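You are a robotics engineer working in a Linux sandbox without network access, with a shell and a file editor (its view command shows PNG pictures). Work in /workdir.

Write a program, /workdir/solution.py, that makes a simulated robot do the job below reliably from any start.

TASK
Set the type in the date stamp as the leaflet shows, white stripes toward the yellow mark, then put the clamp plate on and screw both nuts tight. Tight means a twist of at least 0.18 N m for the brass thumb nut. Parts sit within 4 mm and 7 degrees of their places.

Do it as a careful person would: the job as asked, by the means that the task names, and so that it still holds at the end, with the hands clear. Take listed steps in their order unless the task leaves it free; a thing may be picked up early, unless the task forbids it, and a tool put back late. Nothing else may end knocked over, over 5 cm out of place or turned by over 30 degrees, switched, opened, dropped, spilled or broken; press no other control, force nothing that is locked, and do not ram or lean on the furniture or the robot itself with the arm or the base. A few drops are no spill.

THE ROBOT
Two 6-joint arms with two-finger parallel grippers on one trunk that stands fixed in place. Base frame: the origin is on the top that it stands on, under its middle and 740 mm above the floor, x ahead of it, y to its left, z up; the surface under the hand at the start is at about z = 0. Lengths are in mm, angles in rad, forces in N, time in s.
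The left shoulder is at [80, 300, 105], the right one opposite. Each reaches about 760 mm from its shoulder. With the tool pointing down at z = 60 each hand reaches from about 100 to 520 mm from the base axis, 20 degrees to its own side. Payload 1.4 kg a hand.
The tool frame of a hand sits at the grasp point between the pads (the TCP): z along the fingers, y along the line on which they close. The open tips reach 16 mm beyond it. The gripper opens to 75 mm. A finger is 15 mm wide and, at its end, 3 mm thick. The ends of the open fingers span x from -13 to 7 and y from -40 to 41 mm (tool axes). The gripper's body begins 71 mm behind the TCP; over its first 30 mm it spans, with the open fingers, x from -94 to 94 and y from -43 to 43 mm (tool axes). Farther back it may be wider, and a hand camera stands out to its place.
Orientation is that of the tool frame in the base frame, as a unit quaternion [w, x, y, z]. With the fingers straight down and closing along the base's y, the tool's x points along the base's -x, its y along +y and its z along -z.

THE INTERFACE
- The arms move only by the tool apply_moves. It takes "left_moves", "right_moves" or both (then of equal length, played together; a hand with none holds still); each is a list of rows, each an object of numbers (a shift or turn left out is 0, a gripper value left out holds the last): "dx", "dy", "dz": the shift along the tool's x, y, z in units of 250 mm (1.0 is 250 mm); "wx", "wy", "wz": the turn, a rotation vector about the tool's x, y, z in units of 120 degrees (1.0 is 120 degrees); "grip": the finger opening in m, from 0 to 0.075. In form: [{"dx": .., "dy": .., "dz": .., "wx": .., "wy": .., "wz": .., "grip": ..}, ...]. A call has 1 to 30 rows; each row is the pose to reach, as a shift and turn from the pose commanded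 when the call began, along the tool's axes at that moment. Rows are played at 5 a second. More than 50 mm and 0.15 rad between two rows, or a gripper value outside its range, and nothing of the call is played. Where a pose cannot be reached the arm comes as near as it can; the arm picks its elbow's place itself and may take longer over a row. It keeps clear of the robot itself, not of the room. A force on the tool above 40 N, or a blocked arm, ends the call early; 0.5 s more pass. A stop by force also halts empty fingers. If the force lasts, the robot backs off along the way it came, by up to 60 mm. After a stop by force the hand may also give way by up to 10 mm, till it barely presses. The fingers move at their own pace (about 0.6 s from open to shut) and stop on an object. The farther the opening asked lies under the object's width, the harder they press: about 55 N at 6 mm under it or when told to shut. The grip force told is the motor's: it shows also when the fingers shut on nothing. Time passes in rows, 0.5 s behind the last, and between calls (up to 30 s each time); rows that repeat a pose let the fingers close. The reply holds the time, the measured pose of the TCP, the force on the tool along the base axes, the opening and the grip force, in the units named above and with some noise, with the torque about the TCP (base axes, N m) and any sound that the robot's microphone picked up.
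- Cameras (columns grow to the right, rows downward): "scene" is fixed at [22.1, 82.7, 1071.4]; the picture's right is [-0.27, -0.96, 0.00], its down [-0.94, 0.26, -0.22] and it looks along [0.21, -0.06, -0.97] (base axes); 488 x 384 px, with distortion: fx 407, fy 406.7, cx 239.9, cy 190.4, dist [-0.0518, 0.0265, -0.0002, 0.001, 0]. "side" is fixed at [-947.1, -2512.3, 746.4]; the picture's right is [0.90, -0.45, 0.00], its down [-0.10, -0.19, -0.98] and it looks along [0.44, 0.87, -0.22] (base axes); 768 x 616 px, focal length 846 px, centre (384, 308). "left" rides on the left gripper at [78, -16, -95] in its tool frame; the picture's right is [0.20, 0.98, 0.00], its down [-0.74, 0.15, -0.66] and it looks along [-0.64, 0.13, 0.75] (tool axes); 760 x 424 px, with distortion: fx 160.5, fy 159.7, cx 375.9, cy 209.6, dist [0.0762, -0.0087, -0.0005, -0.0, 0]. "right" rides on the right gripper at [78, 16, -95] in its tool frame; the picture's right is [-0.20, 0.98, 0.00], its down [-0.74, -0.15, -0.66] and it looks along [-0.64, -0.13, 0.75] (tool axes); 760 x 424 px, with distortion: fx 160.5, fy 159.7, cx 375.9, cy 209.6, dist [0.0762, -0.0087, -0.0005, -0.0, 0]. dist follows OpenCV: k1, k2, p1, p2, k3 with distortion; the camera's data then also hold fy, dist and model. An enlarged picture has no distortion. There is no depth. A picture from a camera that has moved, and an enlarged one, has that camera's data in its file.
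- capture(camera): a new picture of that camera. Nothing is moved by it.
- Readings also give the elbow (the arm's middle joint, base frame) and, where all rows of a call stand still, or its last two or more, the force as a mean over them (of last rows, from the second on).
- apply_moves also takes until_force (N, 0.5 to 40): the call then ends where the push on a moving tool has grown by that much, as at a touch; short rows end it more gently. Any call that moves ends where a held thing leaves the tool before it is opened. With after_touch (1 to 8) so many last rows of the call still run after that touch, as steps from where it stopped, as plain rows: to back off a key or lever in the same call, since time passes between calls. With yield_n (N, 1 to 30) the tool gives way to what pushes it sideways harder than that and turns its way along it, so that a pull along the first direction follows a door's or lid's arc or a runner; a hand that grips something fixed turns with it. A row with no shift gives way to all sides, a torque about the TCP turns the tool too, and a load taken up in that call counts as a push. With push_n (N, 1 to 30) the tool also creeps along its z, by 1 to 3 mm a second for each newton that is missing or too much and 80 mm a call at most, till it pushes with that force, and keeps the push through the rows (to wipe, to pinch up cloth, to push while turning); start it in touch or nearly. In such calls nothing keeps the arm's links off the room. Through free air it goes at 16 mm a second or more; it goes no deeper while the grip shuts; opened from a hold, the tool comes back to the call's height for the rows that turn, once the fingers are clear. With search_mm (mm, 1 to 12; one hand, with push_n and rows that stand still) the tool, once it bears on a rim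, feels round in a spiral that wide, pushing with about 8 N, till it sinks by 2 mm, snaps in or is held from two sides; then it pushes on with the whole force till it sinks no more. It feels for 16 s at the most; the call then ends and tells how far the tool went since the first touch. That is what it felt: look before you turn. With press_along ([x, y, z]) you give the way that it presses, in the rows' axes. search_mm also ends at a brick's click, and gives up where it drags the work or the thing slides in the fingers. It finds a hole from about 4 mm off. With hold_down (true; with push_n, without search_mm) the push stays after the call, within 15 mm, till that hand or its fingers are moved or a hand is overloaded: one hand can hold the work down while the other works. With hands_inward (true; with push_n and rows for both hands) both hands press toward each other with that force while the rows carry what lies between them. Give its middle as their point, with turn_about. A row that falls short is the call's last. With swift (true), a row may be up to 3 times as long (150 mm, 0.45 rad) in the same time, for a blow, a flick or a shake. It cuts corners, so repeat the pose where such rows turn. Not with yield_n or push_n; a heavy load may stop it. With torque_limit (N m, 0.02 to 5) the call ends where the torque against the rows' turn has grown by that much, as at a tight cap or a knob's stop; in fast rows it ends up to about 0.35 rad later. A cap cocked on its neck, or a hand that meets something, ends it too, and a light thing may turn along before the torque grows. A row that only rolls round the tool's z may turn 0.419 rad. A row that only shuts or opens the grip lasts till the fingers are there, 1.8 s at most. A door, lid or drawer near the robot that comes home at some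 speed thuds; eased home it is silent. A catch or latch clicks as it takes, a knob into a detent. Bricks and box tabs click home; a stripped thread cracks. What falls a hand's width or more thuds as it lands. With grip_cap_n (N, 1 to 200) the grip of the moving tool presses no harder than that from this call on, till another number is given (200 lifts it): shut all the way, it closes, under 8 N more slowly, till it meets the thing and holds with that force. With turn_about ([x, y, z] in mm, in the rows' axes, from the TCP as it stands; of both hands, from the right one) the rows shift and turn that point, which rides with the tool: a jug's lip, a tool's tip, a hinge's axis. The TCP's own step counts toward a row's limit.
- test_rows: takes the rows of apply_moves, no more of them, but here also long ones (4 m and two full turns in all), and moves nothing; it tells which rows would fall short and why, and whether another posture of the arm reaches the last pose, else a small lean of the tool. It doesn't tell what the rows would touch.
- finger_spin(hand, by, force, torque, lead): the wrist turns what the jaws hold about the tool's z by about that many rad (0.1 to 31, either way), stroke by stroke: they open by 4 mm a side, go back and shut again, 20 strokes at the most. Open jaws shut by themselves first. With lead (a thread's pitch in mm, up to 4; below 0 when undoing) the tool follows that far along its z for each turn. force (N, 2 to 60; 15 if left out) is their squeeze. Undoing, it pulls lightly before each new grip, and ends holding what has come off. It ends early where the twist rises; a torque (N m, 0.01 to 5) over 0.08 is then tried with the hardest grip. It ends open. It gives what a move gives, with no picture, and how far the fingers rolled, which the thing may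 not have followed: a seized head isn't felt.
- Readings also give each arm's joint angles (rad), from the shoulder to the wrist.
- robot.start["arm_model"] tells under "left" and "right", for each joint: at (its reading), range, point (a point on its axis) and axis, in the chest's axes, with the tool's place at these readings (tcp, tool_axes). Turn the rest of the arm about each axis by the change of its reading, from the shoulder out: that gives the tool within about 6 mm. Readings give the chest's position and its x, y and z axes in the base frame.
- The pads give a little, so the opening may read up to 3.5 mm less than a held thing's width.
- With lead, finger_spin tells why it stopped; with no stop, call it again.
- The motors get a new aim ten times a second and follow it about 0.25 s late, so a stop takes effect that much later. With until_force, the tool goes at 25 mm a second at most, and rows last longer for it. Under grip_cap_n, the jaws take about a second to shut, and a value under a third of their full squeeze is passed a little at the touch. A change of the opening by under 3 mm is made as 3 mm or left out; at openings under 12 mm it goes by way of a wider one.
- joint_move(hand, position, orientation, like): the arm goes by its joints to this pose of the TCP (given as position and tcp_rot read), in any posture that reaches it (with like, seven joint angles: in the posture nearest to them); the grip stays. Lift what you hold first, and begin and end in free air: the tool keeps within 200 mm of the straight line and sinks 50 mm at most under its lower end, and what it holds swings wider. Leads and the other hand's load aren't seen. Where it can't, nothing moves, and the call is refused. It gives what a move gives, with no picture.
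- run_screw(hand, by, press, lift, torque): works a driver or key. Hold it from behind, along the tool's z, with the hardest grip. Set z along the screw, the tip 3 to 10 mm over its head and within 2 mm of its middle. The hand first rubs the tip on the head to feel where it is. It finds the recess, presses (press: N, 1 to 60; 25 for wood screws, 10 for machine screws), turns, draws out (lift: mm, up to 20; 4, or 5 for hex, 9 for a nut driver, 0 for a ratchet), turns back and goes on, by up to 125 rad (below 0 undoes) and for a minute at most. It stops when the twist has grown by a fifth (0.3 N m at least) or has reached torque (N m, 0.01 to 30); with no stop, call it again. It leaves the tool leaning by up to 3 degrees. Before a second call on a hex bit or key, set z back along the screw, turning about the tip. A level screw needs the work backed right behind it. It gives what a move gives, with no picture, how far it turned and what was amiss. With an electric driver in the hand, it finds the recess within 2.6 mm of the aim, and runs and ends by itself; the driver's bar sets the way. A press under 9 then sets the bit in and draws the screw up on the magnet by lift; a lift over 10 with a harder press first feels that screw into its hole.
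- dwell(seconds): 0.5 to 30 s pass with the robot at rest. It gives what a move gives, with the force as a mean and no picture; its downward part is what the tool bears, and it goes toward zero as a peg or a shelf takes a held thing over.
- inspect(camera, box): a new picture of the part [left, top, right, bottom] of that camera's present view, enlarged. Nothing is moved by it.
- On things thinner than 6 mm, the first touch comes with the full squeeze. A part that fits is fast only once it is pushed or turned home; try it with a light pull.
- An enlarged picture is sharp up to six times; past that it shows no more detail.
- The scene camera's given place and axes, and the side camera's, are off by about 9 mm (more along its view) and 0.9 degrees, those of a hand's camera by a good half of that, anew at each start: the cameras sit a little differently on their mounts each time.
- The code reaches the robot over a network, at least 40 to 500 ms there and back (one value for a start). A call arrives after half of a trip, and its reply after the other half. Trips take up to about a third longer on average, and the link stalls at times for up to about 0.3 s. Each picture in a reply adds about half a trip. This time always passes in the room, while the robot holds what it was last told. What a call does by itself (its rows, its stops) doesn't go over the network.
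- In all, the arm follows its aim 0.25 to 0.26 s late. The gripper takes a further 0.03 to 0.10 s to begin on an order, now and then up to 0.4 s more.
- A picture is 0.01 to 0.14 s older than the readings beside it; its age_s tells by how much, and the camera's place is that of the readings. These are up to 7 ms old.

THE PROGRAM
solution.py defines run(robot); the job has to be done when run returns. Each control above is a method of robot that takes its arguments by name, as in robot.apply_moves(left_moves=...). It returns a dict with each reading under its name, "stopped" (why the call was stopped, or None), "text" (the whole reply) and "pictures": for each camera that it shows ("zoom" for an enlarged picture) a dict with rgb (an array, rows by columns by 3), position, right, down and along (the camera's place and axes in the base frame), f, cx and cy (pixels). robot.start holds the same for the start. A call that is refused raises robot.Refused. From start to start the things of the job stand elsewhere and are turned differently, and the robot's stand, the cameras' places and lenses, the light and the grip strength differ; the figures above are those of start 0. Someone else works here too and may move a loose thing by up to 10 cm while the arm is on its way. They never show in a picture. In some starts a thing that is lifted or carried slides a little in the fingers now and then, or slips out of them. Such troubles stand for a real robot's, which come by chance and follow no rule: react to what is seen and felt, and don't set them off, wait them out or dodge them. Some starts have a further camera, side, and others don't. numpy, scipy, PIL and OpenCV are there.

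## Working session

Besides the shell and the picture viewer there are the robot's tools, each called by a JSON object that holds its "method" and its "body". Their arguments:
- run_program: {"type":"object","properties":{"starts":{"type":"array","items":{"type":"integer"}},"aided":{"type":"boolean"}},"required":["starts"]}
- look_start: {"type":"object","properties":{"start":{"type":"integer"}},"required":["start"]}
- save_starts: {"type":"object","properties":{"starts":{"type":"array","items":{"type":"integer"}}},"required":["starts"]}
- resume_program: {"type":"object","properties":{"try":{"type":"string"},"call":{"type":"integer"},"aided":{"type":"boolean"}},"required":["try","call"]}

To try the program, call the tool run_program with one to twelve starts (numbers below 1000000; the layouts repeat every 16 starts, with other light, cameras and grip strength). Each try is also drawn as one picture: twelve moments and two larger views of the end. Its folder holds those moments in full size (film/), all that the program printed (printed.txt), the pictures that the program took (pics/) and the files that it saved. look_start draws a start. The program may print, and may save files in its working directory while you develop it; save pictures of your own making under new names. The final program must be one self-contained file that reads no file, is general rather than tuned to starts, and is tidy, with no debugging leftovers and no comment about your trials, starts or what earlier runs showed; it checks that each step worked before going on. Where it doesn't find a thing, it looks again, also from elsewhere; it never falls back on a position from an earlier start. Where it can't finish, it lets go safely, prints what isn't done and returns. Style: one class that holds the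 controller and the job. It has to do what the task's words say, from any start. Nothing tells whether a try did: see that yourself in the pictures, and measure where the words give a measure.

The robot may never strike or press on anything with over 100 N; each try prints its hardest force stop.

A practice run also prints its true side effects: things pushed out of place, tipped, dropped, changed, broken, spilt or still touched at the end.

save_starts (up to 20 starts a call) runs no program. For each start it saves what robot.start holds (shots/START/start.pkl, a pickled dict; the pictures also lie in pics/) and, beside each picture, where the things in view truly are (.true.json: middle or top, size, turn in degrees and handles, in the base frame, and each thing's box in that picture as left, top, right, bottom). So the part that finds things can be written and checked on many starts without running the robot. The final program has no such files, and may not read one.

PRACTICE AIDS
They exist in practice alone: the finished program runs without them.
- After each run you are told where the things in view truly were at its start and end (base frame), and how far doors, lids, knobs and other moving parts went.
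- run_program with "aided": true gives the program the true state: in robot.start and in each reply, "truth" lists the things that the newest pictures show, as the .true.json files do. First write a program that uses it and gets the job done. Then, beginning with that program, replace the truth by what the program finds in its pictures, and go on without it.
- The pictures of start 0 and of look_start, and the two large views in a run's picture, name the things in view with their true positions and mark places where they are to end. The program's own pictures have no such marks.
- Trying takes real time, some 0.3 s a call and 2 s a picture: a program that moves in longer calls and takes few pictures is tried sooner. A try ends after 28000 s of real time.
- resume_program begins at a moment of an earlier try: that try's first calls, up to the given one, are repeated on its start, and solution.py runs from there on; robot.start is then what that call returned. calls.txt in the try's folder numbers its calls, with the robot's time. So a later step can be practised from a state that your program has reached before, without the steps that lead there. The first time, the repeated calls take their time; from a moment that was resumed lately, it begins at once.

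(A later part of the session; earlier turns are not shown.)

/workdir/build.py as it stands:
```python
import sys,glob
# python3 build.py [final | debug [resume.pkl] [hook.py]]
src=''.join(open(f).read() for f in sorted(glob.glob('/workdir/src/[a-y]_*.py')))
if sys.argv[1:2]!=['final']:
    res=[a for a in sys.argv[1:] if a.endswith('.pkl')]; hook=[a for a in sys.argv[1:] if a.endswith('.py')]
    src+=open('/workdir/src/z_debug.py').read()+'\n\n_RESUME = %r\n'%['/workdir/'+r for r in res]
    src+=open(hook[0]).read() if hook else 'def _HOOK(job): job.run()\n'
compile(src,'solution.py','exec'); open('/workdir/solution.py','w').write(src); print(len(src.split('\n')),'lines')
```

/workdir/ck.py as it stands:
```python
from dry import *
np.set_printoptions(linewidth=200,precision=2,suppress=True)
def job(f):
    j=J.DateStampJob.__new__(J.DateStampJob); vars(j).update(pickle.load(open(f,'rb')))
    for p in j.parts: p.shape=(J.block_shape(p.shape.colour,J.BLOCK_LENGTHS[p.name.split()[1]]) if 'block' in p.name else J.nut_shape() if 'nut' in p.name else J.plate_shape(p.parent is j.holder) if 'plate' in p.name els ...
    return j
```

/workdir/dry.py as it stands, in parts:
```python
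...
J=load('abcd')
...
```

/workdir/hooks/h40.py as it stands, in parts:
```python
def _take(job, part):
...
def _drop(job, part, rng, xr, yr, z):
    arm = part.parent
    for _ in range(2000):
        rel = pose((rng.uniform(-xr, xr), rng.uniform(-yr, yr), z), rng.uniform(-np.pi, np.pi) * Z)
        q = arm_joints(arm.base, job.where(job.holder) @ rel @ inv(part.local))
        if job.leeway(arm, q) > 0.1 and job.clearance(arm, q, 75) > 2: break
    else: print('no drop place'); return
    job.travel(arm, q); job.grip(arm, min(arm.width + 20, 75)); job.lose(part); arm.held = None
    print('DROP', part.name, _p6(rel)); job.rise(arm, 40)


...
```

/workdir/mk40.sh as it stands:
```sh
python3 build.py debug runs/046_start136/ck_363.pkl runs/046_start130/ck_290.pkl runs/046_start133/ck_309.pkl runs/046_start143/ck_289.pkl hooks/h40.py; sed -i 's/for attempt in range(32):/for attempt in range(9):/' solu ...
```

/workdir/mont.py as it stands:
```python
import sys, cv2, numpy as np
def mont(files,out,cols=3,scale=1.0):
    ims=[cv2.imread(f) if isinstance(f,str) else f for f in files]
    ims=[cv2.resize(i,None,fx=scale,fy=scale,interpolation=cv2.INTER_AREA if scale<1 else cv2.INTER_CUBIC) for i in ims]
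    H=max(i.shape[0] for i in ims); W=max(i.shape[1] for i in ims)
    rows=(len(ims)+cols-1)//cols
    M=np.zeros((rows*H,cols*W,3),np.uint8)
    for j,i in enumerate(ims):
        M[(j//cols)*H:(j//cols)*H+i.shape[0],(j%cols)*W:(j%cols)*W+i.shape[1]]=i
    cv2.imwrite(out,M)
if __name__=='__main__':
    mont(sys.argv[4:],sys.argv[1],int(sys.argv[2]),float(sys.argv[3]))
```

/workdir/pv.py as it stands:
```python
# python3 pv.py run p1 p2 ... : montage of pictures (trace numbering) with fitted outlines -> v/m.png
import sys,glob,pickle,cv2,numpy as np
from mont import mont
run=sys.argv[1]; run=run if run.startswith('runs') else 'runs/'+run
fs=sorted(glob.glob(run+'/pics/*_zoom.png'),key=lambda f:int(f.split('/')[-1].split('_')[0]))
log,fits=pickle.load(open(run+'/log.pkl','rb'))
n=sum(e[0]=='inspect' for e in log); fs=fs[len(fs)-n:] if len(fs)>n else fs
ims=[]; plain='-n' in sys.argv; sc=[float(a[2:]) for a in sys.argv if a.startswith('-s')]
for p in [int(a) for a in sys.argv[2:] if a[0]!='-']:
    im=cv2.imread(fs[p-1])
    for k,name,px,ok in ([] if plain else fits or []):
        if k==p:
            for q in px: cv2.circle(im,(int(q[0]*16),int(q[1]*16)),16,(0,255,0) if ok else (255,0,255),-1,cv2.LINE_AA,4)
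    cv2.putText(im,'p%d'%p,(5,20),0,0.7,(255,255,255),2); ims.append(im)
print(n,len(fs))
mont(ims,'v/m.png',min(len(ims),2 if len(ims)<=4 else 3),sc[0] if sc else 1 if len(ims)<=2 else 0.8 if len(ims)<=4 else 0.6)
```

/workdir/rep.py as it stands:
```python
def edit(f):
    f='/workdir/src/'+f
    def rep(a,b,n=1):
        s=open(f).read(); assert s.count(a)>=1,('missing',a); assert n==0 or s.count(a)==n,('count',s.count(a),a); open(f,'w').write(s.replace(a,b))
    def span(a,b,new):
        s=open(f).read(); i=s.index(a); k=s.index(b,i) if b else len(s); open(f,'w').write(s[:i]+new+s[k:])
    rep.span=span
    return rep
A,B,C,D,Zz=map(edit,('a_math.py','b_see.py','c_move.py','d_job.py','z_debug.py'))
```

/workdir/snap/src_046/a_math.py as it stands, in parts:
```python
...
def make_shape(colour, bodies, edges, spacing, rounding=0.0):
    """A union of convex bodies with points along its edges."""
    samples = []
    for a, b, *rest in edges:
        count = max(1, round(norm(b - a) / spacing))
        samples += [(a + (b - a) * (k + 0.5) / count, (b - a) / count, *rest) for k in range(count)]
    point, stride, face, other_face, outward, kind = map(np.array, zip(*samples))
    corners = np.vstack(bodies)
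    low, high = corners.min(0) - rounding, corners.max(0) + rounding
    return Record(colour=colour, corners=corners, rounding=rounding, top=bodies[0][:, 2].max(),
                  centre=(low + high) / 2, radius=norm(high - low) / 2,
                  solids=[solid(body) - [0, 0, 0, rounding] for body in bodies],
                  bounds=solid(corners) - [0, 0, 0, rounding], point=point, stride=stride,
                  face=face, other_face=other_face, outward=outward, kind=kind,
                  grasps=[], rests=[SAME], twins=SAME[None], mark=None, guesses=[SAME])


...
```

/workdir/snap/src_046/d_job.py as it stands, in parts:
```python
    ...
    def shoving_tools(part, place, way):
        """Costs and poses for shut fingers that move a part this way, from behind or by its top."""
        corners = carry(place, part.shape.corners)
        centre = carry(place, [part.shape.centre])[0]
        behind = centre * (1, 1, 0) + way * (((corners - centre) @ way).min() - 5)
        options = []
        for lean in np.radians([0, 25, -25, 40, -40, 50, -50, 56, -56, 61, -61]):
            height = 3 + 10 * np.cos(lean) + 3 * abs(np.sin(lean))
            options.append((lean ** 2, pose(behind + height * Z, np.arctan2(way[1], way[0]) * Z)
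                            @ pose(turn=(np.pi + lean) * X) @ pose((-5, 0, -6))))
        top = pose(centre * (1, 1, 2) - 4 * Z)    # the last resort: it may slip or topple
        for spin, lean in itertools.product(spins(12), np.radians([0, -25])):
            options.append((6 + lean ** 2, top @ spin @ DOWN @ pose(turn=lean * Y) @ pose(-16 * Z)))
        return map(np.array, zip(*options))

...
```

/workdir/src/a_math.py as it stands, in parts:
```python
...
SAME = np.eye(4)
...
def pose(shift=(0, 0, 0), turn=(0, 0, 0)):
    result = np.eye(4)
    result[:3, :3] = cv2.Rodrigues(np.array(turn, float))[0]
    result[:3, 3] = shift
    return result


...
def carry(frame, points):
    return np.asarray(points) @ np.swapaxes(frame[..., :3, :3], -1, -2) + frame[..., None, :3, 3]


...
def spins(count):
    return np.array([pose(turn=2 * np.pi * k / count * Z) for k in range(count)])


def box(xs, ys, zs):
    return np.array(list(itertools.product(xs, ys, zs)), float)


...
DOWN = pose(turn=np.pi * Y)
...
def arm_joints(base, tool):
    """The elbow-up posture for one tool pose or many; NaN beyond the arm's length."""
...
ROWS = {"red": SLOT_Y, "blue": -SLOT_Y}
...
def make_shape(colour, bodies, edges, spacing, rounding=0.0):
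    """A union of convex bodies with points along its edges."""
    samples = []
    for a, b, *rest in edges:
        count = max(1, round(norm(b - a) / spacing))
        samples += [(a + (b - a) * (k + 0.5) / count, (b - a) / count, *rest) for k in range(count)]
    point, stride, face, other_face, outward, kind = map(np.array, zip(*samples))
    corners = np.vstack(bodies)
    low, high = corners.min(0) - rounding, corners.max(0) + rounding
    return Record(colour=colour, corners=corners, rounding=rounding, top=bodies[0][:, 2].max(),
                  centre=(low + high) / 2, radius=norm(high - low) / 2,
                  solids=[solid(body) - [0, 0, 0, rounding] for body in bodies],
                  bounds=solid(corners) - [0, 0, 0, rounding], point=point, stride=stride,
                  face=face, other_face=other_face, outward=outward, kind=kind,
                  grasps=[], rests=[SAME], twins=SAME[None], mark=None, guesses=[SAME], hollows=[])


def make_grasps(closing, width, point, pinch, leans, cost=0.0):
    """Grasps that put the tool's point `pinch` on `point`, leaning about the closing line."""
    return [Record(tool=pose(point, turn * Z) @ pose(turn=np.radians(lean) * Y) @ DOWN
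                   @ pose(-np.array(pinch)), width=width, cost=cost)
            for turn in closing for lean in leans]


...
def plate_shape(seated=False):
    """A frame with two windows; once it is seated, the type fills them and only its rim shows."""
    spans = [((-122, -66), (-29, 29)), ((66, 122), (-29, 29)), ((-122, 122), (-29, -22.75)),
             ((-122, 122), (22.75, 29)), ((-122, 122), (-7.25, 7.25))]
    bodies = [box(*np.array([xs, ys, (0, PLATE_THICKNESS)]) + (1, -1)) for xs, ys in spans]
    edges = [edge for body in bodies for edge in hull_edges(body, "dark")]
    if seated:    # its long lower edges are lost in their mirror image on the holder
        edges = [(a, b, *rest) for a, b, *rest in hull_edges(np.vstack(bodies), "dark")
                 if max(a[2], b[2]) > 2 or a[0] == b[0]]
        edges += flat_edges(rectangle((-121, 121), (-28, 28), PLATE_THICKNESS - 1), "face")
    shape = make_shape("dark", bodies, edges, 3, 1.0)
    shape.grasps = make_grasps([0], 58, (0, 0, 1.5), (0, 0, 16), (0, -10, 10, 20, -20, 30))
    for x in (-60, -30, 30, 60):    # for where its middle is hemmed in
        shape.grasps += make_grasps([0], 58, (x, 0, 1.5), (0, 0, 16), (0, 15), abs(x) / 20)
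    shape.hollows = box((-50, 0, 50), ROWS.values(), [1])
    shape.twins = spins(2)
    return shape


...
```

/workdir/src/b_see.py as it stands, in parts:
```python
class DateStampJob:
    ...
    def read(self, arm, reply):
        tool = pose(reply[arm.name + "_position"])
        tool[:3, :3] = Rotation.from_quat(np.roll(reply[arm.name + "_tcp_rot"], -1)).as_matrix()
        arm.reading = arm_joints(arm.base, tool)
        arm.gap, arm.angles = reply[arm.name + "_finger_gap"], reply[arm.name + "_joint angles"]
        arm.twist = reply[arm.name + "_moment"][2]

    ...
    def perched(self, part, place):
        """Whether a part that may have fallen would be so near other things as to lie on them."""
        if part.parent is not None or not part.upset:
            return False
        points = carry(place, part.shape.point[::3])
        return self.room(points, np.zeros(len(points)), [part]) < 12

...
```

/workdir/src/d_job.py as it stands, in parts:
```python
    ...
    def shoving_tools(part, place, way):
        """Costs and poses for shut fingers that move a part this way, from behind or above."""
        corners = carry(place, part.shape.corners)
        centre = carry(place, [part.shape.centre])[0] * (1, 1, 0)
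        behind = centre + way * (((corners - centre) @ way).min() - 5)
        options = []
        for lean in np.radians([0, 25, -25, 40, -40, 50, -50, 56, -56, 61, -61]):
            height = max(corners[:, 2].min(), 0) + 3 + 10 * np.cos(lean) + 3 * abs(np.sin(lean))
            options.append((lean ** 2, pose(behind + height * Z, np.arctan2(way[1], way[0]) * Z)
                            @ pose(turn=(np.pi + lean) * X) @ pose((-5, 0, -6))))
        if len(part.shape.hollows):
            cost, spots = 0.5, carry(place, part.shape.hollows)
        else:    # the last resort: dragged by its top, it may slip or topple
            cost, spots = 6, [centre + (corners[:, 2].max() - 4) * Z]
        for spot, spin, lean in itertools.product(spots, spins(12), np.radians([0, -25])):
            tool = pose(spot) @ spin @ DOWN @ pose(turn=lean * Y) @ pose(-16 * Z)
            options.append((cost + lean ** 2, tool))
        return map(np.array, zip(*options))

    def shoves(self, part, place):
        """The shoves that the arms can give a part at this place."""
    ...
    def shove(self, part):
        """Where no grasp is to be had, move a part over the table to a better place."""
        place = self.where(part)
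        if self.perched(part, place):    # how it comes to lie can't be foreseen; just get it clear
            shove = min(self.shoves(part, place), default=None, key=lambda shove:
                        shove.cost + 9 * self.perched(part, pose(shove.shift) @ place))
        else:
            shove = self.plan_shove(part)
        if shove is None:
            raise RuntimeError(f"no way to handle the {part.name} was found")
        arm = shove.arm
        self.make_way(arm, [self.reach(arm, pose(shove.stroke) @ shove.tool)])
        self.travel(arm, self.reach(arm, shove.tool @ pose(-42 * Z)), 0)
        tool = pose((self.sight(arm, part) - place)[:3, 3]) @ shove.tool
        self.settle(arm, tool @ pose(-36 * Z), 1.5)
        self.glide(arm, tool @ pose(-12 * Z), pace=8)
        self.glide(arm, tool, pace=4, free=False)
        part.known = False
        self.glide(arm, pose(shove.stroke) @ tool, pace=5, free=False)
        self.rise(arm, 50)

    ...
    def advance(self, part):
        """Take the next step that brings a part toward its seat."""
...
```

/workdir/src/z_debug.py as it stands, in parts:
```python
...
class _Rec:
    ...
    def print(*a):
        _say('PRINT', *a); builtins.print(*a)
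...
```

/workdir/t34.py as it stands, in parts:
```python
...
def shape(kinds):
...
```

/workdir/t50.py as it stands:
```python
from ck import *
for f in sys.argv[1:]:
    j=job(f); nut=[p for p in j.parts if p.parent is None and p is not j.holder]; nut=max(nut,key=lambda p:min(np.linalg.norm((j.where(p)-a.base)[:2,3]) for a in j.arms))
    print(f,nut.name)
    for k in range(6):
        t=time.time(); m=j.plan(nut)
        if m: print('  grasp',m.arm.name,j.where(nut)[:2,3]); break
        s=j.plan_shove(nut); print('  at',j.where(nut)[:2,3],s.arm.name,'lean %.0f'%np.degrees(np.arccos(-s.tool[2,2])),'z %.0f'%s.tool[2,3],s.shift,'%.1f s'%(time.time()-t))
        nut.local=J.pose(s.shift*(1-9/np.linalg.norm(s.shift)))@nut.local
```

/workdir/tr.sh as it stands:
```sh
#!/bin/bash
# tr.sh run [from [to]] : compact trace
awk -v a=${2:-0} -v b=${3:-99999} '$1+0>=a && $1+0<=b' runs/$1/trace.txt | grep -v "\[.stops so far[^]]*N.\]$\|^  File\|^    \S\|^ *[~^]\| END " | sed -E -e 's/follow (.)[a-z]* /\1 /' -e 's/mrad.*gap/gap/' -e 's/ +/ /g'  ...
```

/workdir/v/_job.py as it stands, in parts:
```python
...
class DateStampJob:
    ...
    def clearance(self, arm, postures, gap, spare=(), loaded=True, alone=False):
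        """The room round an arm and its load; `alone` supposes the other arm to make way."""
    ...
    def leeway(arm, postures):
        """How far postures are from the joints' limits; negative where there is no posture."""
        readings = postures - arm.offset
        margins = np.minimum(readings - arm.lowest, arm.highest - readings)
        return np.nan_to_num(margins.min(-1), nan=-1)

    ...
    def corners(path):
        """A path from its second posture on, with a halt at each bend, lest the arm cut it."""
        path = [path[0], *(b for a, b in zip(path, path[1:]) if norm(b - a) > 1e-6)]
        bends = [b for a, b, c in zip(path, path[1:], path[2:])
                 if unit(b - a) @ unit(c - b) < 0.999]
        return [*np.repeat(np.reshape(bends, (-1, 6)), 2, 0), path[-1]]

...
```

```bash
cd /workdir && python3 - <<'E'
from rep import *
A('''    for x in (-60, -30, 30, 60):    # for where its middle is hemmed in
        shape.grasps += make_grasps([0], 58, (x, 0, 1.5), (0, 0, 16), (0, 15), abs(x) / 20)
    shape.hollows = box((-50, 0, 50), ROWS.values(), [1])
''','''    # Where it is hemmed in, it can be taken off its middle, or by the bar between the windows.
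    for width, xs in ((58, (-60, -30, 30, 60)), (14.5, (-40, 0, 40))):
        for x in xs:
            shape.grasps += make_grasps([0], width, (x, 0, 1.5), (0, 0, 16), (0, 15), abs(x) / 20)
''')
A(', guesses=[SAME], hollows=[])',', guesses=[SAME])')
D('''        if len(part.shape.hollows):
            cost, spots = 0.5, carry(place, part.shape.hollows)
        else:    # the last resort: dragged by its top, it may slip or topple
            cost, spots = 6, [centre + (corners[:, 2].max() - 4) * Z]
        for spot, spin, lean in itertools.product(spots, spins(12), np.radians([0, -25])):
            tool = pose(spot) @ spin @ DOWN @ pose(turn=lean * Y) @ pose(-16 * Z)
            options.append((cost + lean ** 2, tool))
''','''        top = pose(centre + (corners[:, 2].max() - 4) * Z)    # the last resort: it may topple
        for spin, lean in itertools.product(spins(12), np.radians([0, -25])):
            options.append((6 + lean ** 2, top @ spin @ DOWN @ pose(turn=lean * Y) @ pose(-16 * Z)))
''')
D('"""Costs and poses for shut fingers that move a part this way, from behind or above."""','"""Costs and poses for shut fingers that move a part this way, from behind or by its top."""')
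s=open('hooks/h40.py').read()
s=s.replace("""    arm = part.parent
    for _ in range(2000)""","""    arm = part.parent
    if part is job.plate and arm.width < 30:
        job.advance(part); print('SET DOWN', part.parent is None)
        if not _take(job, part): return
        arm = part.parent
    for _ in range(2000)""")
open('hooks/h40.py','w').write(s)
E
awk 'length>100 {print FILENAME": "FNR": "length}' src/[a-d]*.py; bash mk40.sh
```

```text
2352 lines
```

{"method": "resume_program", "body": {"try": "046_start130", "call": 290}}

```text
start 130: the program ran to its end; ended at 517 s after 163 calls; force stops 0; side effects: none; picture: runs/051_start130/film.png
truly, at the start (base frame, mm): type holder middle [317.0, 164.0, 24.0], turned -137.0 degrees; red word block middle [428.0, 401.0, 17.0], turned -67.0 degrees; red day block middle [276.0, -31.0, 17.0], turned 98.0 degrees; red month block middle [245.0, 226.0, 17.0], turned 117.0 degrees; red year block middle [78.0, -110.0, 17.0], turned 161.0 degrees; blue word block middle [157.0, 34.0, 17.0], turned -109.0 degrees; blue day block middle [675.0, 311.0, 17.0], turned -40.0 degrees; blue month block middle [242.0, -106.0, 17.0], turned -16.0 degrees; blue year block middle [549.0, 342.0, 17.0], turned -140.0 degrees; clamp plate middle [405.0, 80.0, 4.0], turned 65.0 degrees; brass thumb nut middle [482.0, 258.0, 7.0], turned 69.0 degrees; brass thumb nut middle [86.0, -37.0, 7.0], turned 28.0 degrees; date stamp leaflet middle [528.0, -63.0, 133.0], turned -133.0 degrees
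truly, at the end (base frame, mm): type holder middle [317.0, 164.0, 24.0], turned -137.0 degrees; red word block middle [297.0, 125.0, 37.0], turned -137.0 degrees; red day block middle [321.0, 147.0, 37.0], turned -137.0 degrees; red month block middle [338.0, 163.0, 37.0], turned -137.0 degrees; red year block middle [362.0, 185.0, 37.0], turned -138.0 degrees; blue word block middle [277.0, 147.0, 37.0], turned -137.0 degrees; blue day block middle [301.0, 169.0, 37.0], turned -137.0 degrees; blue month block middle [318.0, 185.0, 37.0], turned -137.0 degrees; blue year block middle [341.0, 207.0, 37.0], turned -137.0 degrees; clamp plate middle [412.0, 226.0, 38.0], turned -121.0 degrees; brass thumb nut middle [482.0, 258.0, 7.0], turned 69.0 degrees; brass thumb nut middle [86.0, -37.0, 7.0], turned 28.0 degrees; date stamp leaflet middle [528.0, -63.0, 133.0], turned -133.0 degrees
TOOK clamp plate tries 1 13 s
DROP clamp plate [-103.7    7.8   62.     0.     0.     9. ]
FAILED clamp plate
sim 517 s, wall 298 s, 163 calls
```

```bash
cd /workdir && W=150 ./tr.sh 051_start130 | sed -n '24,400p' | grep -E "look|plan|> (shove|pick)" | head -30; cat > t55.py <<'E'
from ck import *
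from scipy.spatial.transform import Rotation as R
j=job('runs/046_start130/ck_290.pkl'); j.screens=[]
p=j.plate; p.upset=True
for v in ([401.7,229.8,36.1,-29.2,35.,-115.1],[401.9,229.3,36.8,-26.2,20.2,-118.9],[353.3,274.9,19.2,0.8,-53.6,-169.7]):
    p.local=J.pose(v[:3],np.radians(v[3:])); P=p.local
    print('rel to holder',(np.linalg.inv(j.holder.local)@P)[:3].round(2))
    for arm in j.arms[:1]:
      for g in p.shape.grasps:
        o=[]
        for tw in p.shape.twins:
            T=P@tw@g.tool; q=J.arm_joints(arm.base,np.array([T,T@J.pose(-42*J.Z)]))
            lw=j.leeway(arm,q).min()
            o.append('lee %.2f room %5.1f'%(lw,j.clearance(arm,q,g.width+8,[p],loaded=False,alone=True).min() if np.isfinite(q).all() else -99))
        print('  ',g.width,g.tool[0,3].round(),np.degrees(np.arccos(-g.tool[2,2])).round(),*o)
E
python3 t55.py | head -70
```

```text
 25 p9 350.0 look left clamp plate True [ 402.8 228.4 36.2 -30.2 45.9 -114.8] facing 0
 25 p9 350.0 plan clamp plate None
 25 p9 350.0 > shove clamp plate
 27 p10 352.7 look left clamp plate True [ 401.4 228.9 35.4 -29.8 45.1 -114.9] facing 0
 42 p18 369.4 look left clamp plate True [ 402.4 230.1 34.8 -29.6 45.3 -114.9] facing 0
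 42 p18 369.4 plan clamp plate None
 42 p18 369.4 > shove clamp plate
 44 p19 371.8 look left clamp plate True [ 401.2 228.6 35.1 -29.7 45.2 -115.1] facing 0
 61 p27 390.7 look left clamp plate True [ 402.1 229.7 34.7 -29.4 45.2 -114.9] facing 0
 61 p27 390.7 plan clamp plate None
 61 p27 390.7 > shove clamp plate
 63 p28 393.1 look left clamp plate True [ 400.8 228.4 35.2 -29.7 45.3 -115. ] facing 0
 79 p36 410.9 look left clamp plate True [ 402.2 229.5 34. -28. 42.8 -115.5] facing 0
 79 p36 410.9 plan clamp plate None
 79 p36 410.9 > shove clamp plate
 81 p37 413.3 look left clamp plate True [ 401.3 228.9 35.1 -29.4 45.4 -115. ] facing 0
 96 p45 431.6 look left clamp plate True [ 402.7 228.8 34.8 -31.7 49.6 -113.3] facing 0
 96 p45 431.6 plan clamp plate None
 96 p45 431.6 > shove clamp plate
 98 p46 434.0 look left clamp plate True [ 401. 228.4 35.4 -29.7 45.4 -115. ] facing 0
 113 p54 450.6 look left clamp plate True [ 402.3 229.8 33.8 -29.1 45.3 -114.7] facing 0
 113 p54 450.6 plan clamp plate None
 113 p54 450.6 > shove clamp plate
 115 p55 452.9 look left clamp plate True [ 400.7 228.4 35.2 -29.7 45.3 -115.1] facing 0
rel to holder [[   0.94   -0.2    -0.28 -112.01]
 [   0.32    0.78    0.54   15.28]
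 [   0.11   -0.6     0.79   36.  ]]
   58 -0.0 0.0 lee -1.00 room -99.0 lee -1.00 room -99.0
   58 -3.0 10.0 lee -1.00 room -99.0 lee -1.00 room -99.0
   58 3.0 10.0 lee -1.00 room -99.0 lee -1.00 room -99.0
   58 5.0 20.0 lee -0.49 room   7.6 lee -1.00 room -99.0
   58 -5.0 20.0 lee -1.00 room -99.0 lee -1.00 room -99.0
   58 8.0 30.0 lee -0.37 room   6.9 lee -1.00 room -99.0
   58 -60.0 0.0 lee -1.00 room -99.0 lee -1.00 room -99.0
   58 -56.0 15.0 lee -0.59 room  -1.4 lee -1.00 room -99.0
   58 -30.0 0.0 lee -1.00 room -99.0 lee -1.00 room -99.0
   58 -26.0 15.0 lee -0.57 room  10.2 lee -1.00 room -99.0
   58 30.0 0.0 lee -1.00 room -99.0 lee -1.00 room -99.0
   58 34.0 15.0 lee -0.62 room   6.1 lee -1.00 room -99.0
   58 60.0 0.0 lee -1.00 room -99.0 lee -1.00 room -99.0
   58 64.0 15.0 lee -0.71 room   9.1 lee -1.00 room -99.0
   14.5 -40.0 0.0 lee -1.00 room -99.0 lee -1.00 room -99.0
   14.5 -36.0 15.0 lee -0.58 room   7.7 lee -1.00 room -99.0
   14.5 -0.0 0.0 lee -1.00 room -99.0 lee -1.00 room -99.0
   14.5 4.0 15.0 lee -0.58 room  -3.0 lee -1.00 room -99.0
   14.5 40.0 0.0 lee -1.00 room -99.0 lee -1.00 room -99.0
   14.5 44.0 15.0 lee -0.64 room  -0.4 lee -1.00 room -99.0
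rel to holder [[   0.94   -0.2    -0.29 -111.81]
 [   0.3     0.89    0.35   15.78]
 [   0.18   -0.42    0.89   36.7 ]]
   58 -0.0 0.0 lee -0.40 room   5.7 lee -1.00 room -99.0
   58 -3.0 10.0 lee -0.57 room   5.5 lee -0.40 room   6.1
   58 3.0 10.0 lee -0.27 room   5.9 lee -1.00 room -99.0
   58 5.0 20.0 lee -0.17 room   6.2 lee -1.00 room -99.0
   58 -5.0 20.0 lee -1.00 room -99.0 lee -0.28 room   6.3
   58 8.0 30.0 lee -0.09 room   5.6 lee -1.00 room -99.0
   58 -60.0 0.0 lee -0.48 room   0.6 lee -0.42 room   7.9
   58 -56.0 15.0 lee -0.19 room   0.3 lee -0.51 room   6.8
   58 -30.0 0.0 lee -0.42 room  13.0 lee -0.47 room   7.4
   58 -26.0 15.0 lee -0.20 room  10.3 lee -1.00 room -99.0
   58 30.0 0.0 lee -0.38 room   6.5 lee -1.00 room -99.0
   58 34.0 15.0 lee -0.24 room   5.9 lee -1.00 room -99.0
   58 60.0 0.0 lee -0.38 room   8.1 lee -1.00 room -99.0
   58 64.0 15.0 lee -0.27 room   8.5 lee -1.00 room -99.0
   14.5 -40.0 0.0 lee -0.44 room  12.6 lee -0.45 room   2.3
   14.5 -36.0 15.0 lee -0.20 room   7.7 lee -0.61 room   3.0
   14.5 -0.0 0.0 lee -0.40 room   0.1 lee -1.00 room -99.0
   14.5 4.0 15.0 lee -0.22 room   0.3 lee -1.00 room -99.0
   14.5 40.0 0.0 lee -0.38 room   1.4 lee -1.00 room -99.0
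   14.5 44.0 15.0 lee -0.25 room   0.8 lee -1.00 room -99.0
rel to holder [[   0.76    0.53   -0.38 -107.3 ]
 [  -0.65    0.62   -0.44  -50.58]
 [  -0.      0.58    0.82   18.61]]
   58 -0.0 0.0 lee -0.74 room   0.5 lee 0.34 room   0.5
   58 -3.0 10.0 lee -0.66 room  -0.0 lee 0.56 room   0.0
   58 3.0 10.0 lee -0.84 room  -0.1 lee 0.13 room  -0.2
   58 5.0 20.0 lee -0.98 room  -0.8 lee -0.09 room  -0.8
   58 -5.0 20.0 lee -0.61 room  -0.5 lee 0.78 room  -0.5
   58 8.0 30.0 lee -1.02 room  -1.5 lee -0.33 room  -1.5
   58 -60.0 0.0 lee -0.80 room   0.4 lee 0.37 room   0.6
   58 -56.0 15.0 lee -0.99 room  -0.6 lee 0.13 room  -0.4
   58 -30.0 0.0 lee -0.78 room   0.4 lee 0.36 room   0.6
   58 -26.0 15.0 lee -0.95 room  -0.5 lee 0.08 room  -0.4
   58 30.0 0.0 lee -0.70 room   0.6 lee 0.31 room   0.4
   58 34.0 15.0 lee -0.85 room  -0.4 lee -0.07 room  -0.6
   58 60.0 0.0 lee -0.65 room   0.6 lee 0.25 room   0.4
   58 64.0 15.0 lee -0.77 room  -0.3 lee -0.20 room  -0.6
   14.5 -40.0 0.0 lee -0.78 room   0.3 lee 0.37 room  13.1
   14.5 -36.0 15.0 lee -0.96 room  -2.3 lee 0.10 room  12.1
   14.5 -0.0 0.0 lee -0.74 room   7.4 lee 0.34 room   4.0
   14.5 4.0 15.0 lee -0.91 room   8.2 lee 0.02 room   1.4
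   14.5 40.0 0.0 lee -0.68 room  13.1 lee 0.29 room   3.9
   14.5 44.0 15.0 lee -0.83 room  12.1 lee -0.10 room   4.6
```

```bash
cd /workdir && python3 - <<'E'
from rep import *
D.span('''        corners = carry(place, part.shape.corners)
        centre = carry(place, [part.shape.centre])[0] * (1, 1, 0)
''','''        for spin, lean in itertools.product(spins(12), np.radians([0, -25])):''','''        centre = carry(place, [part.shape.centre])[0] * (1, 1, 0)
        ahead, aside, heights = ((carry(place, part.shape.point) - centre)
                                 @ np.c_[way, np.cross(Z, way), Z]).T
        rear = ahead[abs(aside) < 25].min()
        floor = max(heights[(abs(aside) < 25) & (ahead < rear + 8)].min() - 1, 0)
        behind = pose(centre + way * (rear - 5) + floor * Z, np.arctan2(way[1], way[0]) * Z)
        options = []
        for lean in np.radians([0, 25, -25, 40, -40, 50, -50, 56, -56, 61, -61]):
            height = 3 + 10 * np.cos(lean) + 3 * abs(np.sin(lean))
            tool = behind @ pose(height * Z, (np.pi + lean) * X) @ pose((-5, 0, -6))
            options.append((lean ** 2, tool))
        # The last resort is to drag it by its top, as it may slip or topple.
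        top = pose(centre + (heights[np.hypot(ahead, aside) < 15].max() - 4) * Z)
''')
D('''            shove = min(self.shoves(part, place), default=None, key=lambda shove:
                        shove.cost + 9 * self.perched(part, pose(shove.shift) @ place))
''','''            shove = min(self.shoves(part, place), default=None,
                        key=lambda shove: shove.cost + self.random.uniform(0, 3)
                        + 3 * self.perched(part, pose(shove.shift) @ place))
''')
E
awk 'length>100 {print FILENAME": "FNR": "length}' src/[a-d]*.py; bash mk40.sh; sed -i "s/j=job(f);/j=job(f); j.screens=[];/" t50.py; python3 t50.py runs/040_start119/ck_391.pkl
```

```text
2357 lines
runs/040_start119/ck_391.pkl nut 1
  at [727.56  -7.58] left lean 61 z 13 [-38.27 -92.39   0.  ] 6.8 s
  at [692.73 -91.65] left lean 61 z 13 [-15.31 -36.96   0.  ] 5.3 s
  at [ 680.87 -120.29] right lean 40 z 17 [ 7.8  39.23  0.  ] 5.3 s
  at [686.92 -89.89] left lean 61 z 13 [-22.22 -33.26   0.  ] 4.7 s
  grasp right [ 669.7  -115.67]
```

{"method": "resume_program", "body": {"try": "046_start130", "call": 290}}

```text
start 130: the program ran to its end; ended at 411 s after 81 calls; force stops 0; side effects: none; picture: runs/052_start130/film.png
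truly, at the start (base frame, mm): type holder middle [317.0, 164.0, 24.0], turned -137.0 degrees; red word block middle [428.0, 401.0, 17.0], turned -67.0 degrees; red day block middle [276.0, -31.0, 17.0], turned 98.0 degrees; red month block middle [245.0, 226.0, 17.0], turned 117.0 degrees; red year block middle [78.0, -110.0, 17.0], turned 161.0 degrees; blue word block middle [157.0, 34.0, 17.0], turned -109.0 degrees; blue day block middle [675.0, 311.0, 17.0], turned -40.0 degrees; blue month block middle [242.0, -106.0, 17.0], turned -16.0 degrees; blue year block middle [549.0, 342.0, 17.0], turned -140.0 degrees; clamp plate middle [405.0, 80.0, 4.0], turned 65.0 degrees; brass thumb nut middle [482.0, 258.0, 7.0], turned 69.0 degrees; brass thumb nut middle [86.0, -37.0, 7.0], turned 28.0 degrees; date stamp leaflet middle [528.0, -63.0, 133.0], turned -133.0 degrees
truly, at the end (base frame, mm): type holder middle [317.0, 164.0, 24.0], turned -137.0 degrees; red word block middle [297.0, 125.0, 37.0], turned -137.0 degrees; red day block middle [321.0, 147.0, 37.0], turned -137.0 degrees; red month block middle [339.0, 163.0, 37.0], turned -137.0 degrees; red year block middle [361.0, 186.0, 37.0], turned -137.0 degrees; blue word block middle [277.0, 147.0, 37.0], turned -137.0 degrees; blue day block middle [301.0, 169.0, 37.0], turned -137.0 degrees; blue month block middle [318.0, 185.0, 37.0], turned -137.0 degrees; blue year block middle [342.0, 207.0, 37.0], turned -136.0 degrees; clamp plate middle [319.0, 92.0, 19.0], turned -137.0 degrees; brass thumb nut middle [482.0, 258.0, 7.0], turned 69.0 degrees; brass thumb nut middle [86.0, -37.0, 7.0], turned 28.0 degrees; date stamp leaflet middle [528.0, -63.0, 133.0], turned -133.0 degrees
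TOOK clamp plate tries 1 13 s
DROP clamp plate [-103.7    7.8   62.     0.     0.     9. ]
TOOK clamp plate tries 1 27 s
DROP clamp plate [ 38.5  46.6  62.    0.    0.  168.9]
T the clamp plate isn't where it was
T the clamp plate isn't where it was
T the right arm stopped short
T the clamp plate isn't where it was
T the right arm stopped short
T the right arm stopped short
T the right arm stopped short
T the clamp plate isn't where it was
T the right arm stopped short
FAILED clamp plate
sim 411 s, wall 130 s, 81 calls
```

{"method": "resume_program", "body": {"try": "046_start133", "call": 309}}

```text
start 133: the program ran to its end; ended at 433 s after 88 calls; force stops 0; side effects: none; picture: runs/053_start133/film.png
truly, at the start (base frame, mm): type holder middle [145.0, 49.0, 24.0], turned 69.0 degrees; red word block middle [302.0, 163.0, 17.0], turned -30.0 degrees; red day block middle [393.0, -324.0, 17.0], turned 100.0 degrees; red month block middle [425.0, 335.0, 17.0], turned 104.0 degrees; red year block middle [491.0, -83.0, 17.0], turned -75.0 degrees; blue word block middle [486.0, -335.0, 17.0], turned 98.0 degrees; blue day block middle [542.0, 203.0, 17.0], turned -84.0 degrees; blue month block middle [226.0, -338.0, 17.0], turned 18.0 degrees; blue year block middle [467.0, 41.0, 17.0], turned -121.0 degrees; clamp plate middle [387.0, -96.0, 4.0], turned -84.0 degrees; brass thumb nut middle [259.0, -53.0, 7.0], turned 19.0 degrees; brass thumb nut middle [148.0, -290.0, 7.0], turned -140.0 degrees; date stamp leaflet middle [629.0, -50.0, 133.0], turned -90.0 degrees
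truly, at the end (base frame, mm): type holder middle [145.0, 49.0, 24.0], turned 69.0 degrees; red word block middle [146.0, 93.0, 37.0], turned 69.0 degrees; red day block middle [135.0, 63.0, 37.0], turned 69.0 degrees; red month block middle [127.0, 41.0, 37.0], turned 69.0 degrees; red year block middle [115.0, 10.0, 37.0], turned 69.0 degrees; blue word block middle [174.0, 83.0, 37.0], turned 69.0 degrees; blue day block middle [162.0, 52.0, 37.0], turned 69.0 degrees; blue month block middle [154.0, 30.0, 37.0], turned 69.0 degrees; blue year block middle [143.0, 0.0, 37.0], turned 69.0 degrees; clamp plate middle [165.0, -34.0, 20.0], turned -114.0 degrees; brass thumb nut middle [259.0, -53.0, 7.0], turned 19.0 degrees; date stamp leaflet middle [629.0, -50.0, 133.0], turned -90.0 degrees
TOOK clamp plate tries 1 11 s
DROP clamp plate [-74.6 -52.6  62.    0.    0.  174.3]
T the clamp plate isn't where it was
T the clamp plate isn't where it was
T the clamp plate isn't where it was
T the clamp plate isn't where it was
T the clamp plate isn't where it was
T the clamp plate isn't where it was
T the clamp plate isn't where it was
T the clamp plate isn't where it was
T the clamp plate isn't where it was
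FAILED clamp plate
sim 433 s, wall 113 s, 88 calls
```

{"method": "resume_program", "body": {"try": "046_start143", "call": 289}}

```text
start 143: the program ran to its end; ended at 565 s after 209 calls; force stops 0; side effects: none; picture: runs/054_start143/film.png
truly, at the start (base frame, mm): type holder middle [294.0, 296.0, 24.0], turned -65.0 degrees; red word block middle [483.0, 168.0, 17.0], turned 37.0 degrees; red day block middle [111.0, -100.0, 17.0], turned -27.0 degrees; red month block middle [414.0, 351.0, 17.0], turned 51.0 degrees; red year block middle [89.0, 140.0, 17.0], turned 142.0 degrees; blue word block middle [268.0, 83.0, 17.0], turned 135.0 degrees; blue day block middle [460.0, 314.0, 17.0], turned -85.0 degrees; blue month block middle [217.0, 222.0, 17.0], turned 76.0 degrees; blue year block middle [676.0, 283.0, 17.0], turned 94.0 degrees; clamp plate middle [329.0, 24.0, 4.0], turned -127.0 degrees; brass thumb nut middle [508.0, 235.0, 7.0], turned -58.0 degrees; brass thumb nut middle [201.0, 55.0, 7.0], turned -67.0 degrees; date stamp leaflet middle [480.0, -57.0, 133.0], turned -136.0 degrees
truly, at the end (base frame, mm): type holder middle [294.0, 296.0, 24.0], turned -65.0 degrees; red word block middle [326.0, 264.0, 37.0], turned -65.0 degrees; red day block middle [312.0, 295.0, 37.0], turned -65.0 degrees; red month block middle [301.0, 316.0, 37.0], turned -65.0 degrees; red year block middle [288.0, 345.0, 37.0], turned -64.0 degrees; blue word block middle [299.0, 253.0, 37.0], turned -65.0 degrees; blue day block middle [284.0, 283.0, 37.0], turned -65.0 degrees; blue month block middle [274.0, 304.0, 37.0], turned -65.0 degrees; blue year block middle [261.0, 333.0, 37.0], turned -65.0 degrees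; clamp plate middle [327.0, 371.0, 4.0], turned 115.0 degrees; brass thumb nut middle [508.0, 235.0, 7.0], turned -58.0 degrees; brass thumb nut middle [201.0, 55.0, 7.0], turned -67.0 degrees; date stamp leaflet middle [480.0, -57.0, 133.0], turned -136.0 degrees
TOOK clamp plate tries 1 11 s
DROP clamp plate [ 96.  -48.4  62.    0.    0.  -73.6]
T the clamp plate isn't where it was
TOOK clamp plate tries 2 38 s
DROP clamp plate [-83.7  47.3  62.    0.    0.   -7.8]
T the clamp plate isn't where it was
T the clamp plate isn't where it was
T the clamp plate isn't where it was
T the clamp plate isn't where it was
T the clamp plate isn't where it was
T the clamp plate isn't where it was
FAILED clamp plate
sim 565 s, wall 264 s, 209 calls
```

```bash
cd /workdir && for r in 052_start130 053_start133 054_start143; do echo == $r; W=150 ./tr.sh $r | awk '/DROP/{n++} n>='$( [ $r = 053_start133 ] && echo 1 || echo 2 ) | grep -E "look|plan|> (shove|pick)|fit clamp plate (left|right)|REPLY" | head -22; done
```

```text
== 052_start130
 49 p19 380.2 fit clamp plate left sup 0.96 share 0.54 surp 0.7 [ 0.7 -0.6 -2.8 1.3 -0.1 0.2]
 49 p19 380.2 look left clamp plate True [310.6 93.9 16.1 32. 12.4 41.9] facing 0
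 49 p19 380.2 plan clamp plate ('right', array([ 0. , 0. , 17.5, -0. , 180. , -0. ]), 14.5)
 49 p19 380.2 > pick clamp plate
 51 p20 383.3 fit clamp plate right sup 0.54 share 0.75 surp 1.7 [-4. 1.6 -1.5 -0.4 0.2 -0.4]
 51 p20 383.3 look right clamp plate False [310.6 93.9 16.1 32. 12.4 41.9] facing 0
 57 p23 388.6 fit clamp plate left sup 0.83 share 0.49 surp 2.6 [ 2.2 -2. -7.6 1.2 -0.6 0.6]
 57 p23 388.6 look left clamp plate True [310.3 94.4 16.1 32.2 12.6 41.9] facing 0
 57 p23 388.6 plan clamp plate ('right', array([ -0. , 0. , 17.5, 0. , 180. , 0. ]), 14.5)
 57 p23 388.6 > pick clamp plate
 59 p24 390.1 fit clamp plate right sup 0.51 share 0.73 surp 1.5 [-3.2 -0.8 0.4 -0.4 -0.1 -0.8]
 59 p24 390.1 look right clamp plate False [310.3 94.4 16.1 32.2 12.6 41.9] facing 0
 66 p27 396.3 fit clamp plate left sup 0.85 share 0.46 surp 18.2 [ 1.7 -0.4 -9.5 8. -0.3 0.5]
 66 p27 396.3 look left clamp plate True [310. 94. 18.2 38.2 15.1 41.3] facing 0
 66 p27 396.3 plan clamp plate ('right', array([ -0. , -0. , 17.5, 0. , 180. , 0. ]), 14.5)
 66 p27 396.3 > pick clamp plate
 68 p28 397.8 fit clamp plate right sup 0.51 share 0.72 surp 5.7 [-3. -1. 0.2 -4.3 0.7 0.2]
 68 p28 397.8 look right clamp plate False [310. 94. 18.2 38.2 15.1 41.3] facing 0
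 71 p28 402.3 REPLY apply_moves ["right hand out of reach, approached as far as the arm can: row 1 (row 1: the arm can't take that pose from this post
 78 p31 407.6 fit clamp plate left sup 0.86 share 0.46 surp 9.7 [ 1. -0.8 -5.1 6. -0.4 0.5]
 78 p31 407.6 look left clamp plate True [310.5 93.5 19.7 36.6 14.5 41.4] facing 0
 78 p31 407.6 plan clamp plate ('right', array([ -0. , -0. , 17.5, 0. , 180. , -0. ]), 14.5)
== 053_start133
 24 p9 370.5 fit clamp plate left sup 0.72 share 0.94 surp 0.3 [-1.3 -0.2 -0. 0.1 0.3 -0.3]
 24 p9 370.5 look left clamp plate True [158.4 -38. 19.8 31.3 20.3 62.7] facing 0
 24 p9 370.5 plan clamp plate ('right', array([ -0. , -0. , 17.5, 0. , 180. , -0. ]), 14.5)
 24 p9 370.5 > pick clamp plate
 26 p10 374.1 fit clamp plate right sup 0.49 share 0.71 surp 2.3 [-2.3 1.9 2.6 0.3 1.6 -0.4]
 26 p10 374.1 look right clamp plate False [158.4 -38. 19.8 31.3 20.3 62.7] facing 0
 32 p13 379.6 fit clamp plate left sup 0.84 share 0.78 surp 0.5 [ 1.4 -1.4 -1.1 0.2 0.3 0. ]
 32 p13 379.6 look left clamp plate True [158.9 -36.9 18.8 31.5 20.3 62.8] facing 0
 32 p13 379.6 plan clamp plate ('right', array([ -0. , 0. , 17.5, 0. , 180. , 0. ]), 14.5)
 32 p13 379.6 > pick clamp plate
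 35 p14 384.0 fit clamp plate right sup 0.49 share 0.71 surp 2.9 [-3.3 1. 4. 0.1 1.6 -0.8]
 35 p14 384.0 look right clamp plate False [158.9 -36.9 18.8 31.5 20.3 62.8] facing 0
 41 p17 389.8 fit clamp plate right sup 0.47 share 0.87 surp 5.0 [-2.6 -0.8 4.9 -0. 1.6 -0.5]
 41 p17 389.8 look right clamp plate False [158.5 -37.3 20.1 31.5 19.9 62.8] facing 0
 41 p17 389.8 plan clamp plate ('right', array([-30. , -0. , 17.5, -0. , 180. , -0. ]), 58)
 41 p17 389.8 > pick clamp plate
 43 p18 392.0 fit clamp plate right sup 0.59 share 1.00 surp 1.7 [-1.1 1.3 1.2 0.6 2.1 -0.4]
 43 p18 392.0 look right clamp plate False [158.5 -37.3 20.1 31.5 19.9 62.8] facing 0
 48 p21 396.5 fit clamp plate right sup 0.60 share 0.88 surp 1.4 [-2. 1. -1.8 -1.1 0.2 -0.6]
 48 p21 396.5 look right clamp plate False [158.5 -37.3 20.4 31.5 20. 62.8] facing 0
 48 p21 396.5 plan clamp plate ('right', array([ -0. , -0. , 17.5, -0. , 180. , 0. ]), 14.5)
 48 p21 396.5 > pick clamp plate
== 054_start143
 68 p34 399.6 fit clamp plate left sup 0.70 share 0.37 surp 0.8 [ 1.7 0.4 -1. 1.2 0.4 0. ]
 68 p34 399.6 look left clamp plate True [311. 384.9 16.1 -30.6 17.7 -60.3] facing 0
 68 p34 399.6 plan clamp plate None
 68 p34 399.6 > shove clamp plate
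 71 p35 406.6 fit clamp plate left sup 0.99 share 0.36 surp 1.6 [-4.1 0.6 -0.4 0.1 0. 0.7]
 71 p35 406.6 look left clamp plate True [309.6 386.9 15.5 -30.5 17.7 -59.8] facing 0
 80 p38 417.8 fit clamp plate left sup 0.76 share 0.77 surp 0.5 [-0.1 -0.4 -1.8 0.3 0.6 0. ]
 80 p38 417.8 look left clamp plate True [313.4 385.3 15.1 -30.9 18.8 -62.2] facing 0
 80 p38 417.8 plan clamp plate None
 80 p38 417.8 > shove clamp plate
 82 p39 420.2 fit clamp plate left sup 0.91 share 0.36 surp 0.8 [-1.5 -0.3 1. 0.1 0.4 0.9]
 82 p39 420.2 look left clamp plate True [313. 385.9 16. -30.5 19.4 -61.6] facing 0
 105 p51 446.3 fit clamp plate left sup 0.67 share 0.44 surp 4.7 [ 4.3 -7.9 4.2 1.4 0.1 -0.1]
 105 p51 446.3 look left clamp plate True [321.3 363.7 21. -29.7 18.4 -62.6] facing 0
 105 p51 446.3 plan clamp plate None
 105 p51 446.3 > shove clamp plate
 107 p52 451.9 fit clamp plate left sup 0.89 share 0.37 surp 3.6 [-3.6 4.2 -1.5 -2. 0.5 0.8]
 107 p52 451.9 look left clamp plate True [322.1 366.1 17.5 -31.2 20. -62. ] facing 0
 129 p65 479.5 fit clamp plate left sup 0.98 share 0.41 surp 0.8 [-0.9 0.4 -0.8 -1.1 -1.1 -0.1]
 129 p65 479.5 look left clamp plate True [336.2 368.2 1.2 -0.1 0.3 -65.4] facing 0
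 129 p65 479.5 plan clamp plate ('left', array([ 0. , 0. , 17.5, 0. , 180. , 0. ]), 14.5)
 129 p65 479.5 > pick clamp plate
```

```bash
cd /workdir && python3 pv.py 052_start130 20 24 -s0.8; cp v/m.png v/m1.png; python3 pv.py 053_start133 10 18 -s0.8; cp v/m.png v/m2.png;  W=150 ./tr.sh 054_start143 | awk '$1>=129' | grep -E "look|plan|> (shove|pick)|fit clamp plate (left|right)|REPLY" | head -24
```

```text
32 32
42 42
 129 p65 479.5 fit clamp plate left sup 0.98 share 0.41 surp 0.8 [-0.9 0.4 -0.8 -1.1 -1.1 -0.1]
 129 p65 479.5 look left clamp plate True [336.2 368.2 1.2 -0.1 0.3 -65.4] facing 0
 129 p65 479.5 plan clamp plate ('left', array([ 0. , 0. , 17.5, 0. , 180. , 0. ]), 14.5)
 129 p65 479.5 > pick clamp plate
 131 p66 482.4 fit clamp plate left sup 0.63 share 0.72 surp 1.3 [-1.3 -0.1 1.6 0.2 0.9 -0.7]
 131 p66 482.4 look left clamp plate True [335.7 369.1 2.7 0.5 1. -65.9] facing 0
 133 p67 483.8 fit clamp plate left sup 0.60 share 0.65 surp 0.4 [ 0.6 -0.2 -1.1 0.9 -0.3 -0.2]
 133 p67 483.8 look left clamp plate False [335.7 369.1 2.7 0.5 1. -65.9] facing 0
 151 p80 500.0 fit clamp plate left sup 0.98 share 0.39 surp 0.8 [-0.8 0.9 -1.3 -0.9 -1. -0.2]
 151 p80 500.0 look left clamp plate True [336.4 368.2 1.2 -0. 0.3 -65.4] facing 0
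 151 p80 500.0 plan clamp plate ('left', array([ 0. , 0. , 17.5, 180. , -0. , -0. ]), 14.5)
 151 p80 500.0 > pick clamp plate
 153 p81 505.5 fit clamp plate left sup 0.47 share 0.72 surp 0.8 [-0.8 0.4 -1.6 -1.1 0.4 -0.3]
 153 p81 505.5 look left clamp plate False [336.4 368.2 1.2 -0. 0.3 -65.4] facing 0
 159 p84 510.9 fit clamp plate left sup 0.86 share 0.61 surp 4.5 [-4.5 0.2 -2.1 0.3 -1.2 -0.8]
 159 p84 510.9 look left clamp plate True [335.1 369.7 1.4 0.9 -1.3 -66.1] facing 0
 159 p84 510.9 plan clamp plate ('left', array([ -0. , 0. , 17.5, -180. , 0. , 0. ]), 14.5)
 159 p84 510.9 > pick clamp plate
 161 p85 512.8 fit clamp plate left sup 0.48 share 0.63 surp 2.3 [ 2. 0.5 4.7 -0.1 -1.5 0.2]
 161 p85 512.8 look left clamp plate False [335.1 369.7 1.4 0.9 -1.3 -66.1] facing 0
 167 p88 518.9 fit clamp plate left sup 0.51 share 0.85 surp 1.3 [-1.7 3. 0. -0.9 0.1 -0.2]
 167 p88 518.9 look left clamp plate False [335.6 367.4 3. 1.3 0.2 -65.4] facing 0
 167 p88 518.9 plan clamp plate ('left', array([ -4.1, 0. , 17. , 178.5, -0. , 23.5]), 14.5)
 167 p88 518.9 > pick clamp plate
```

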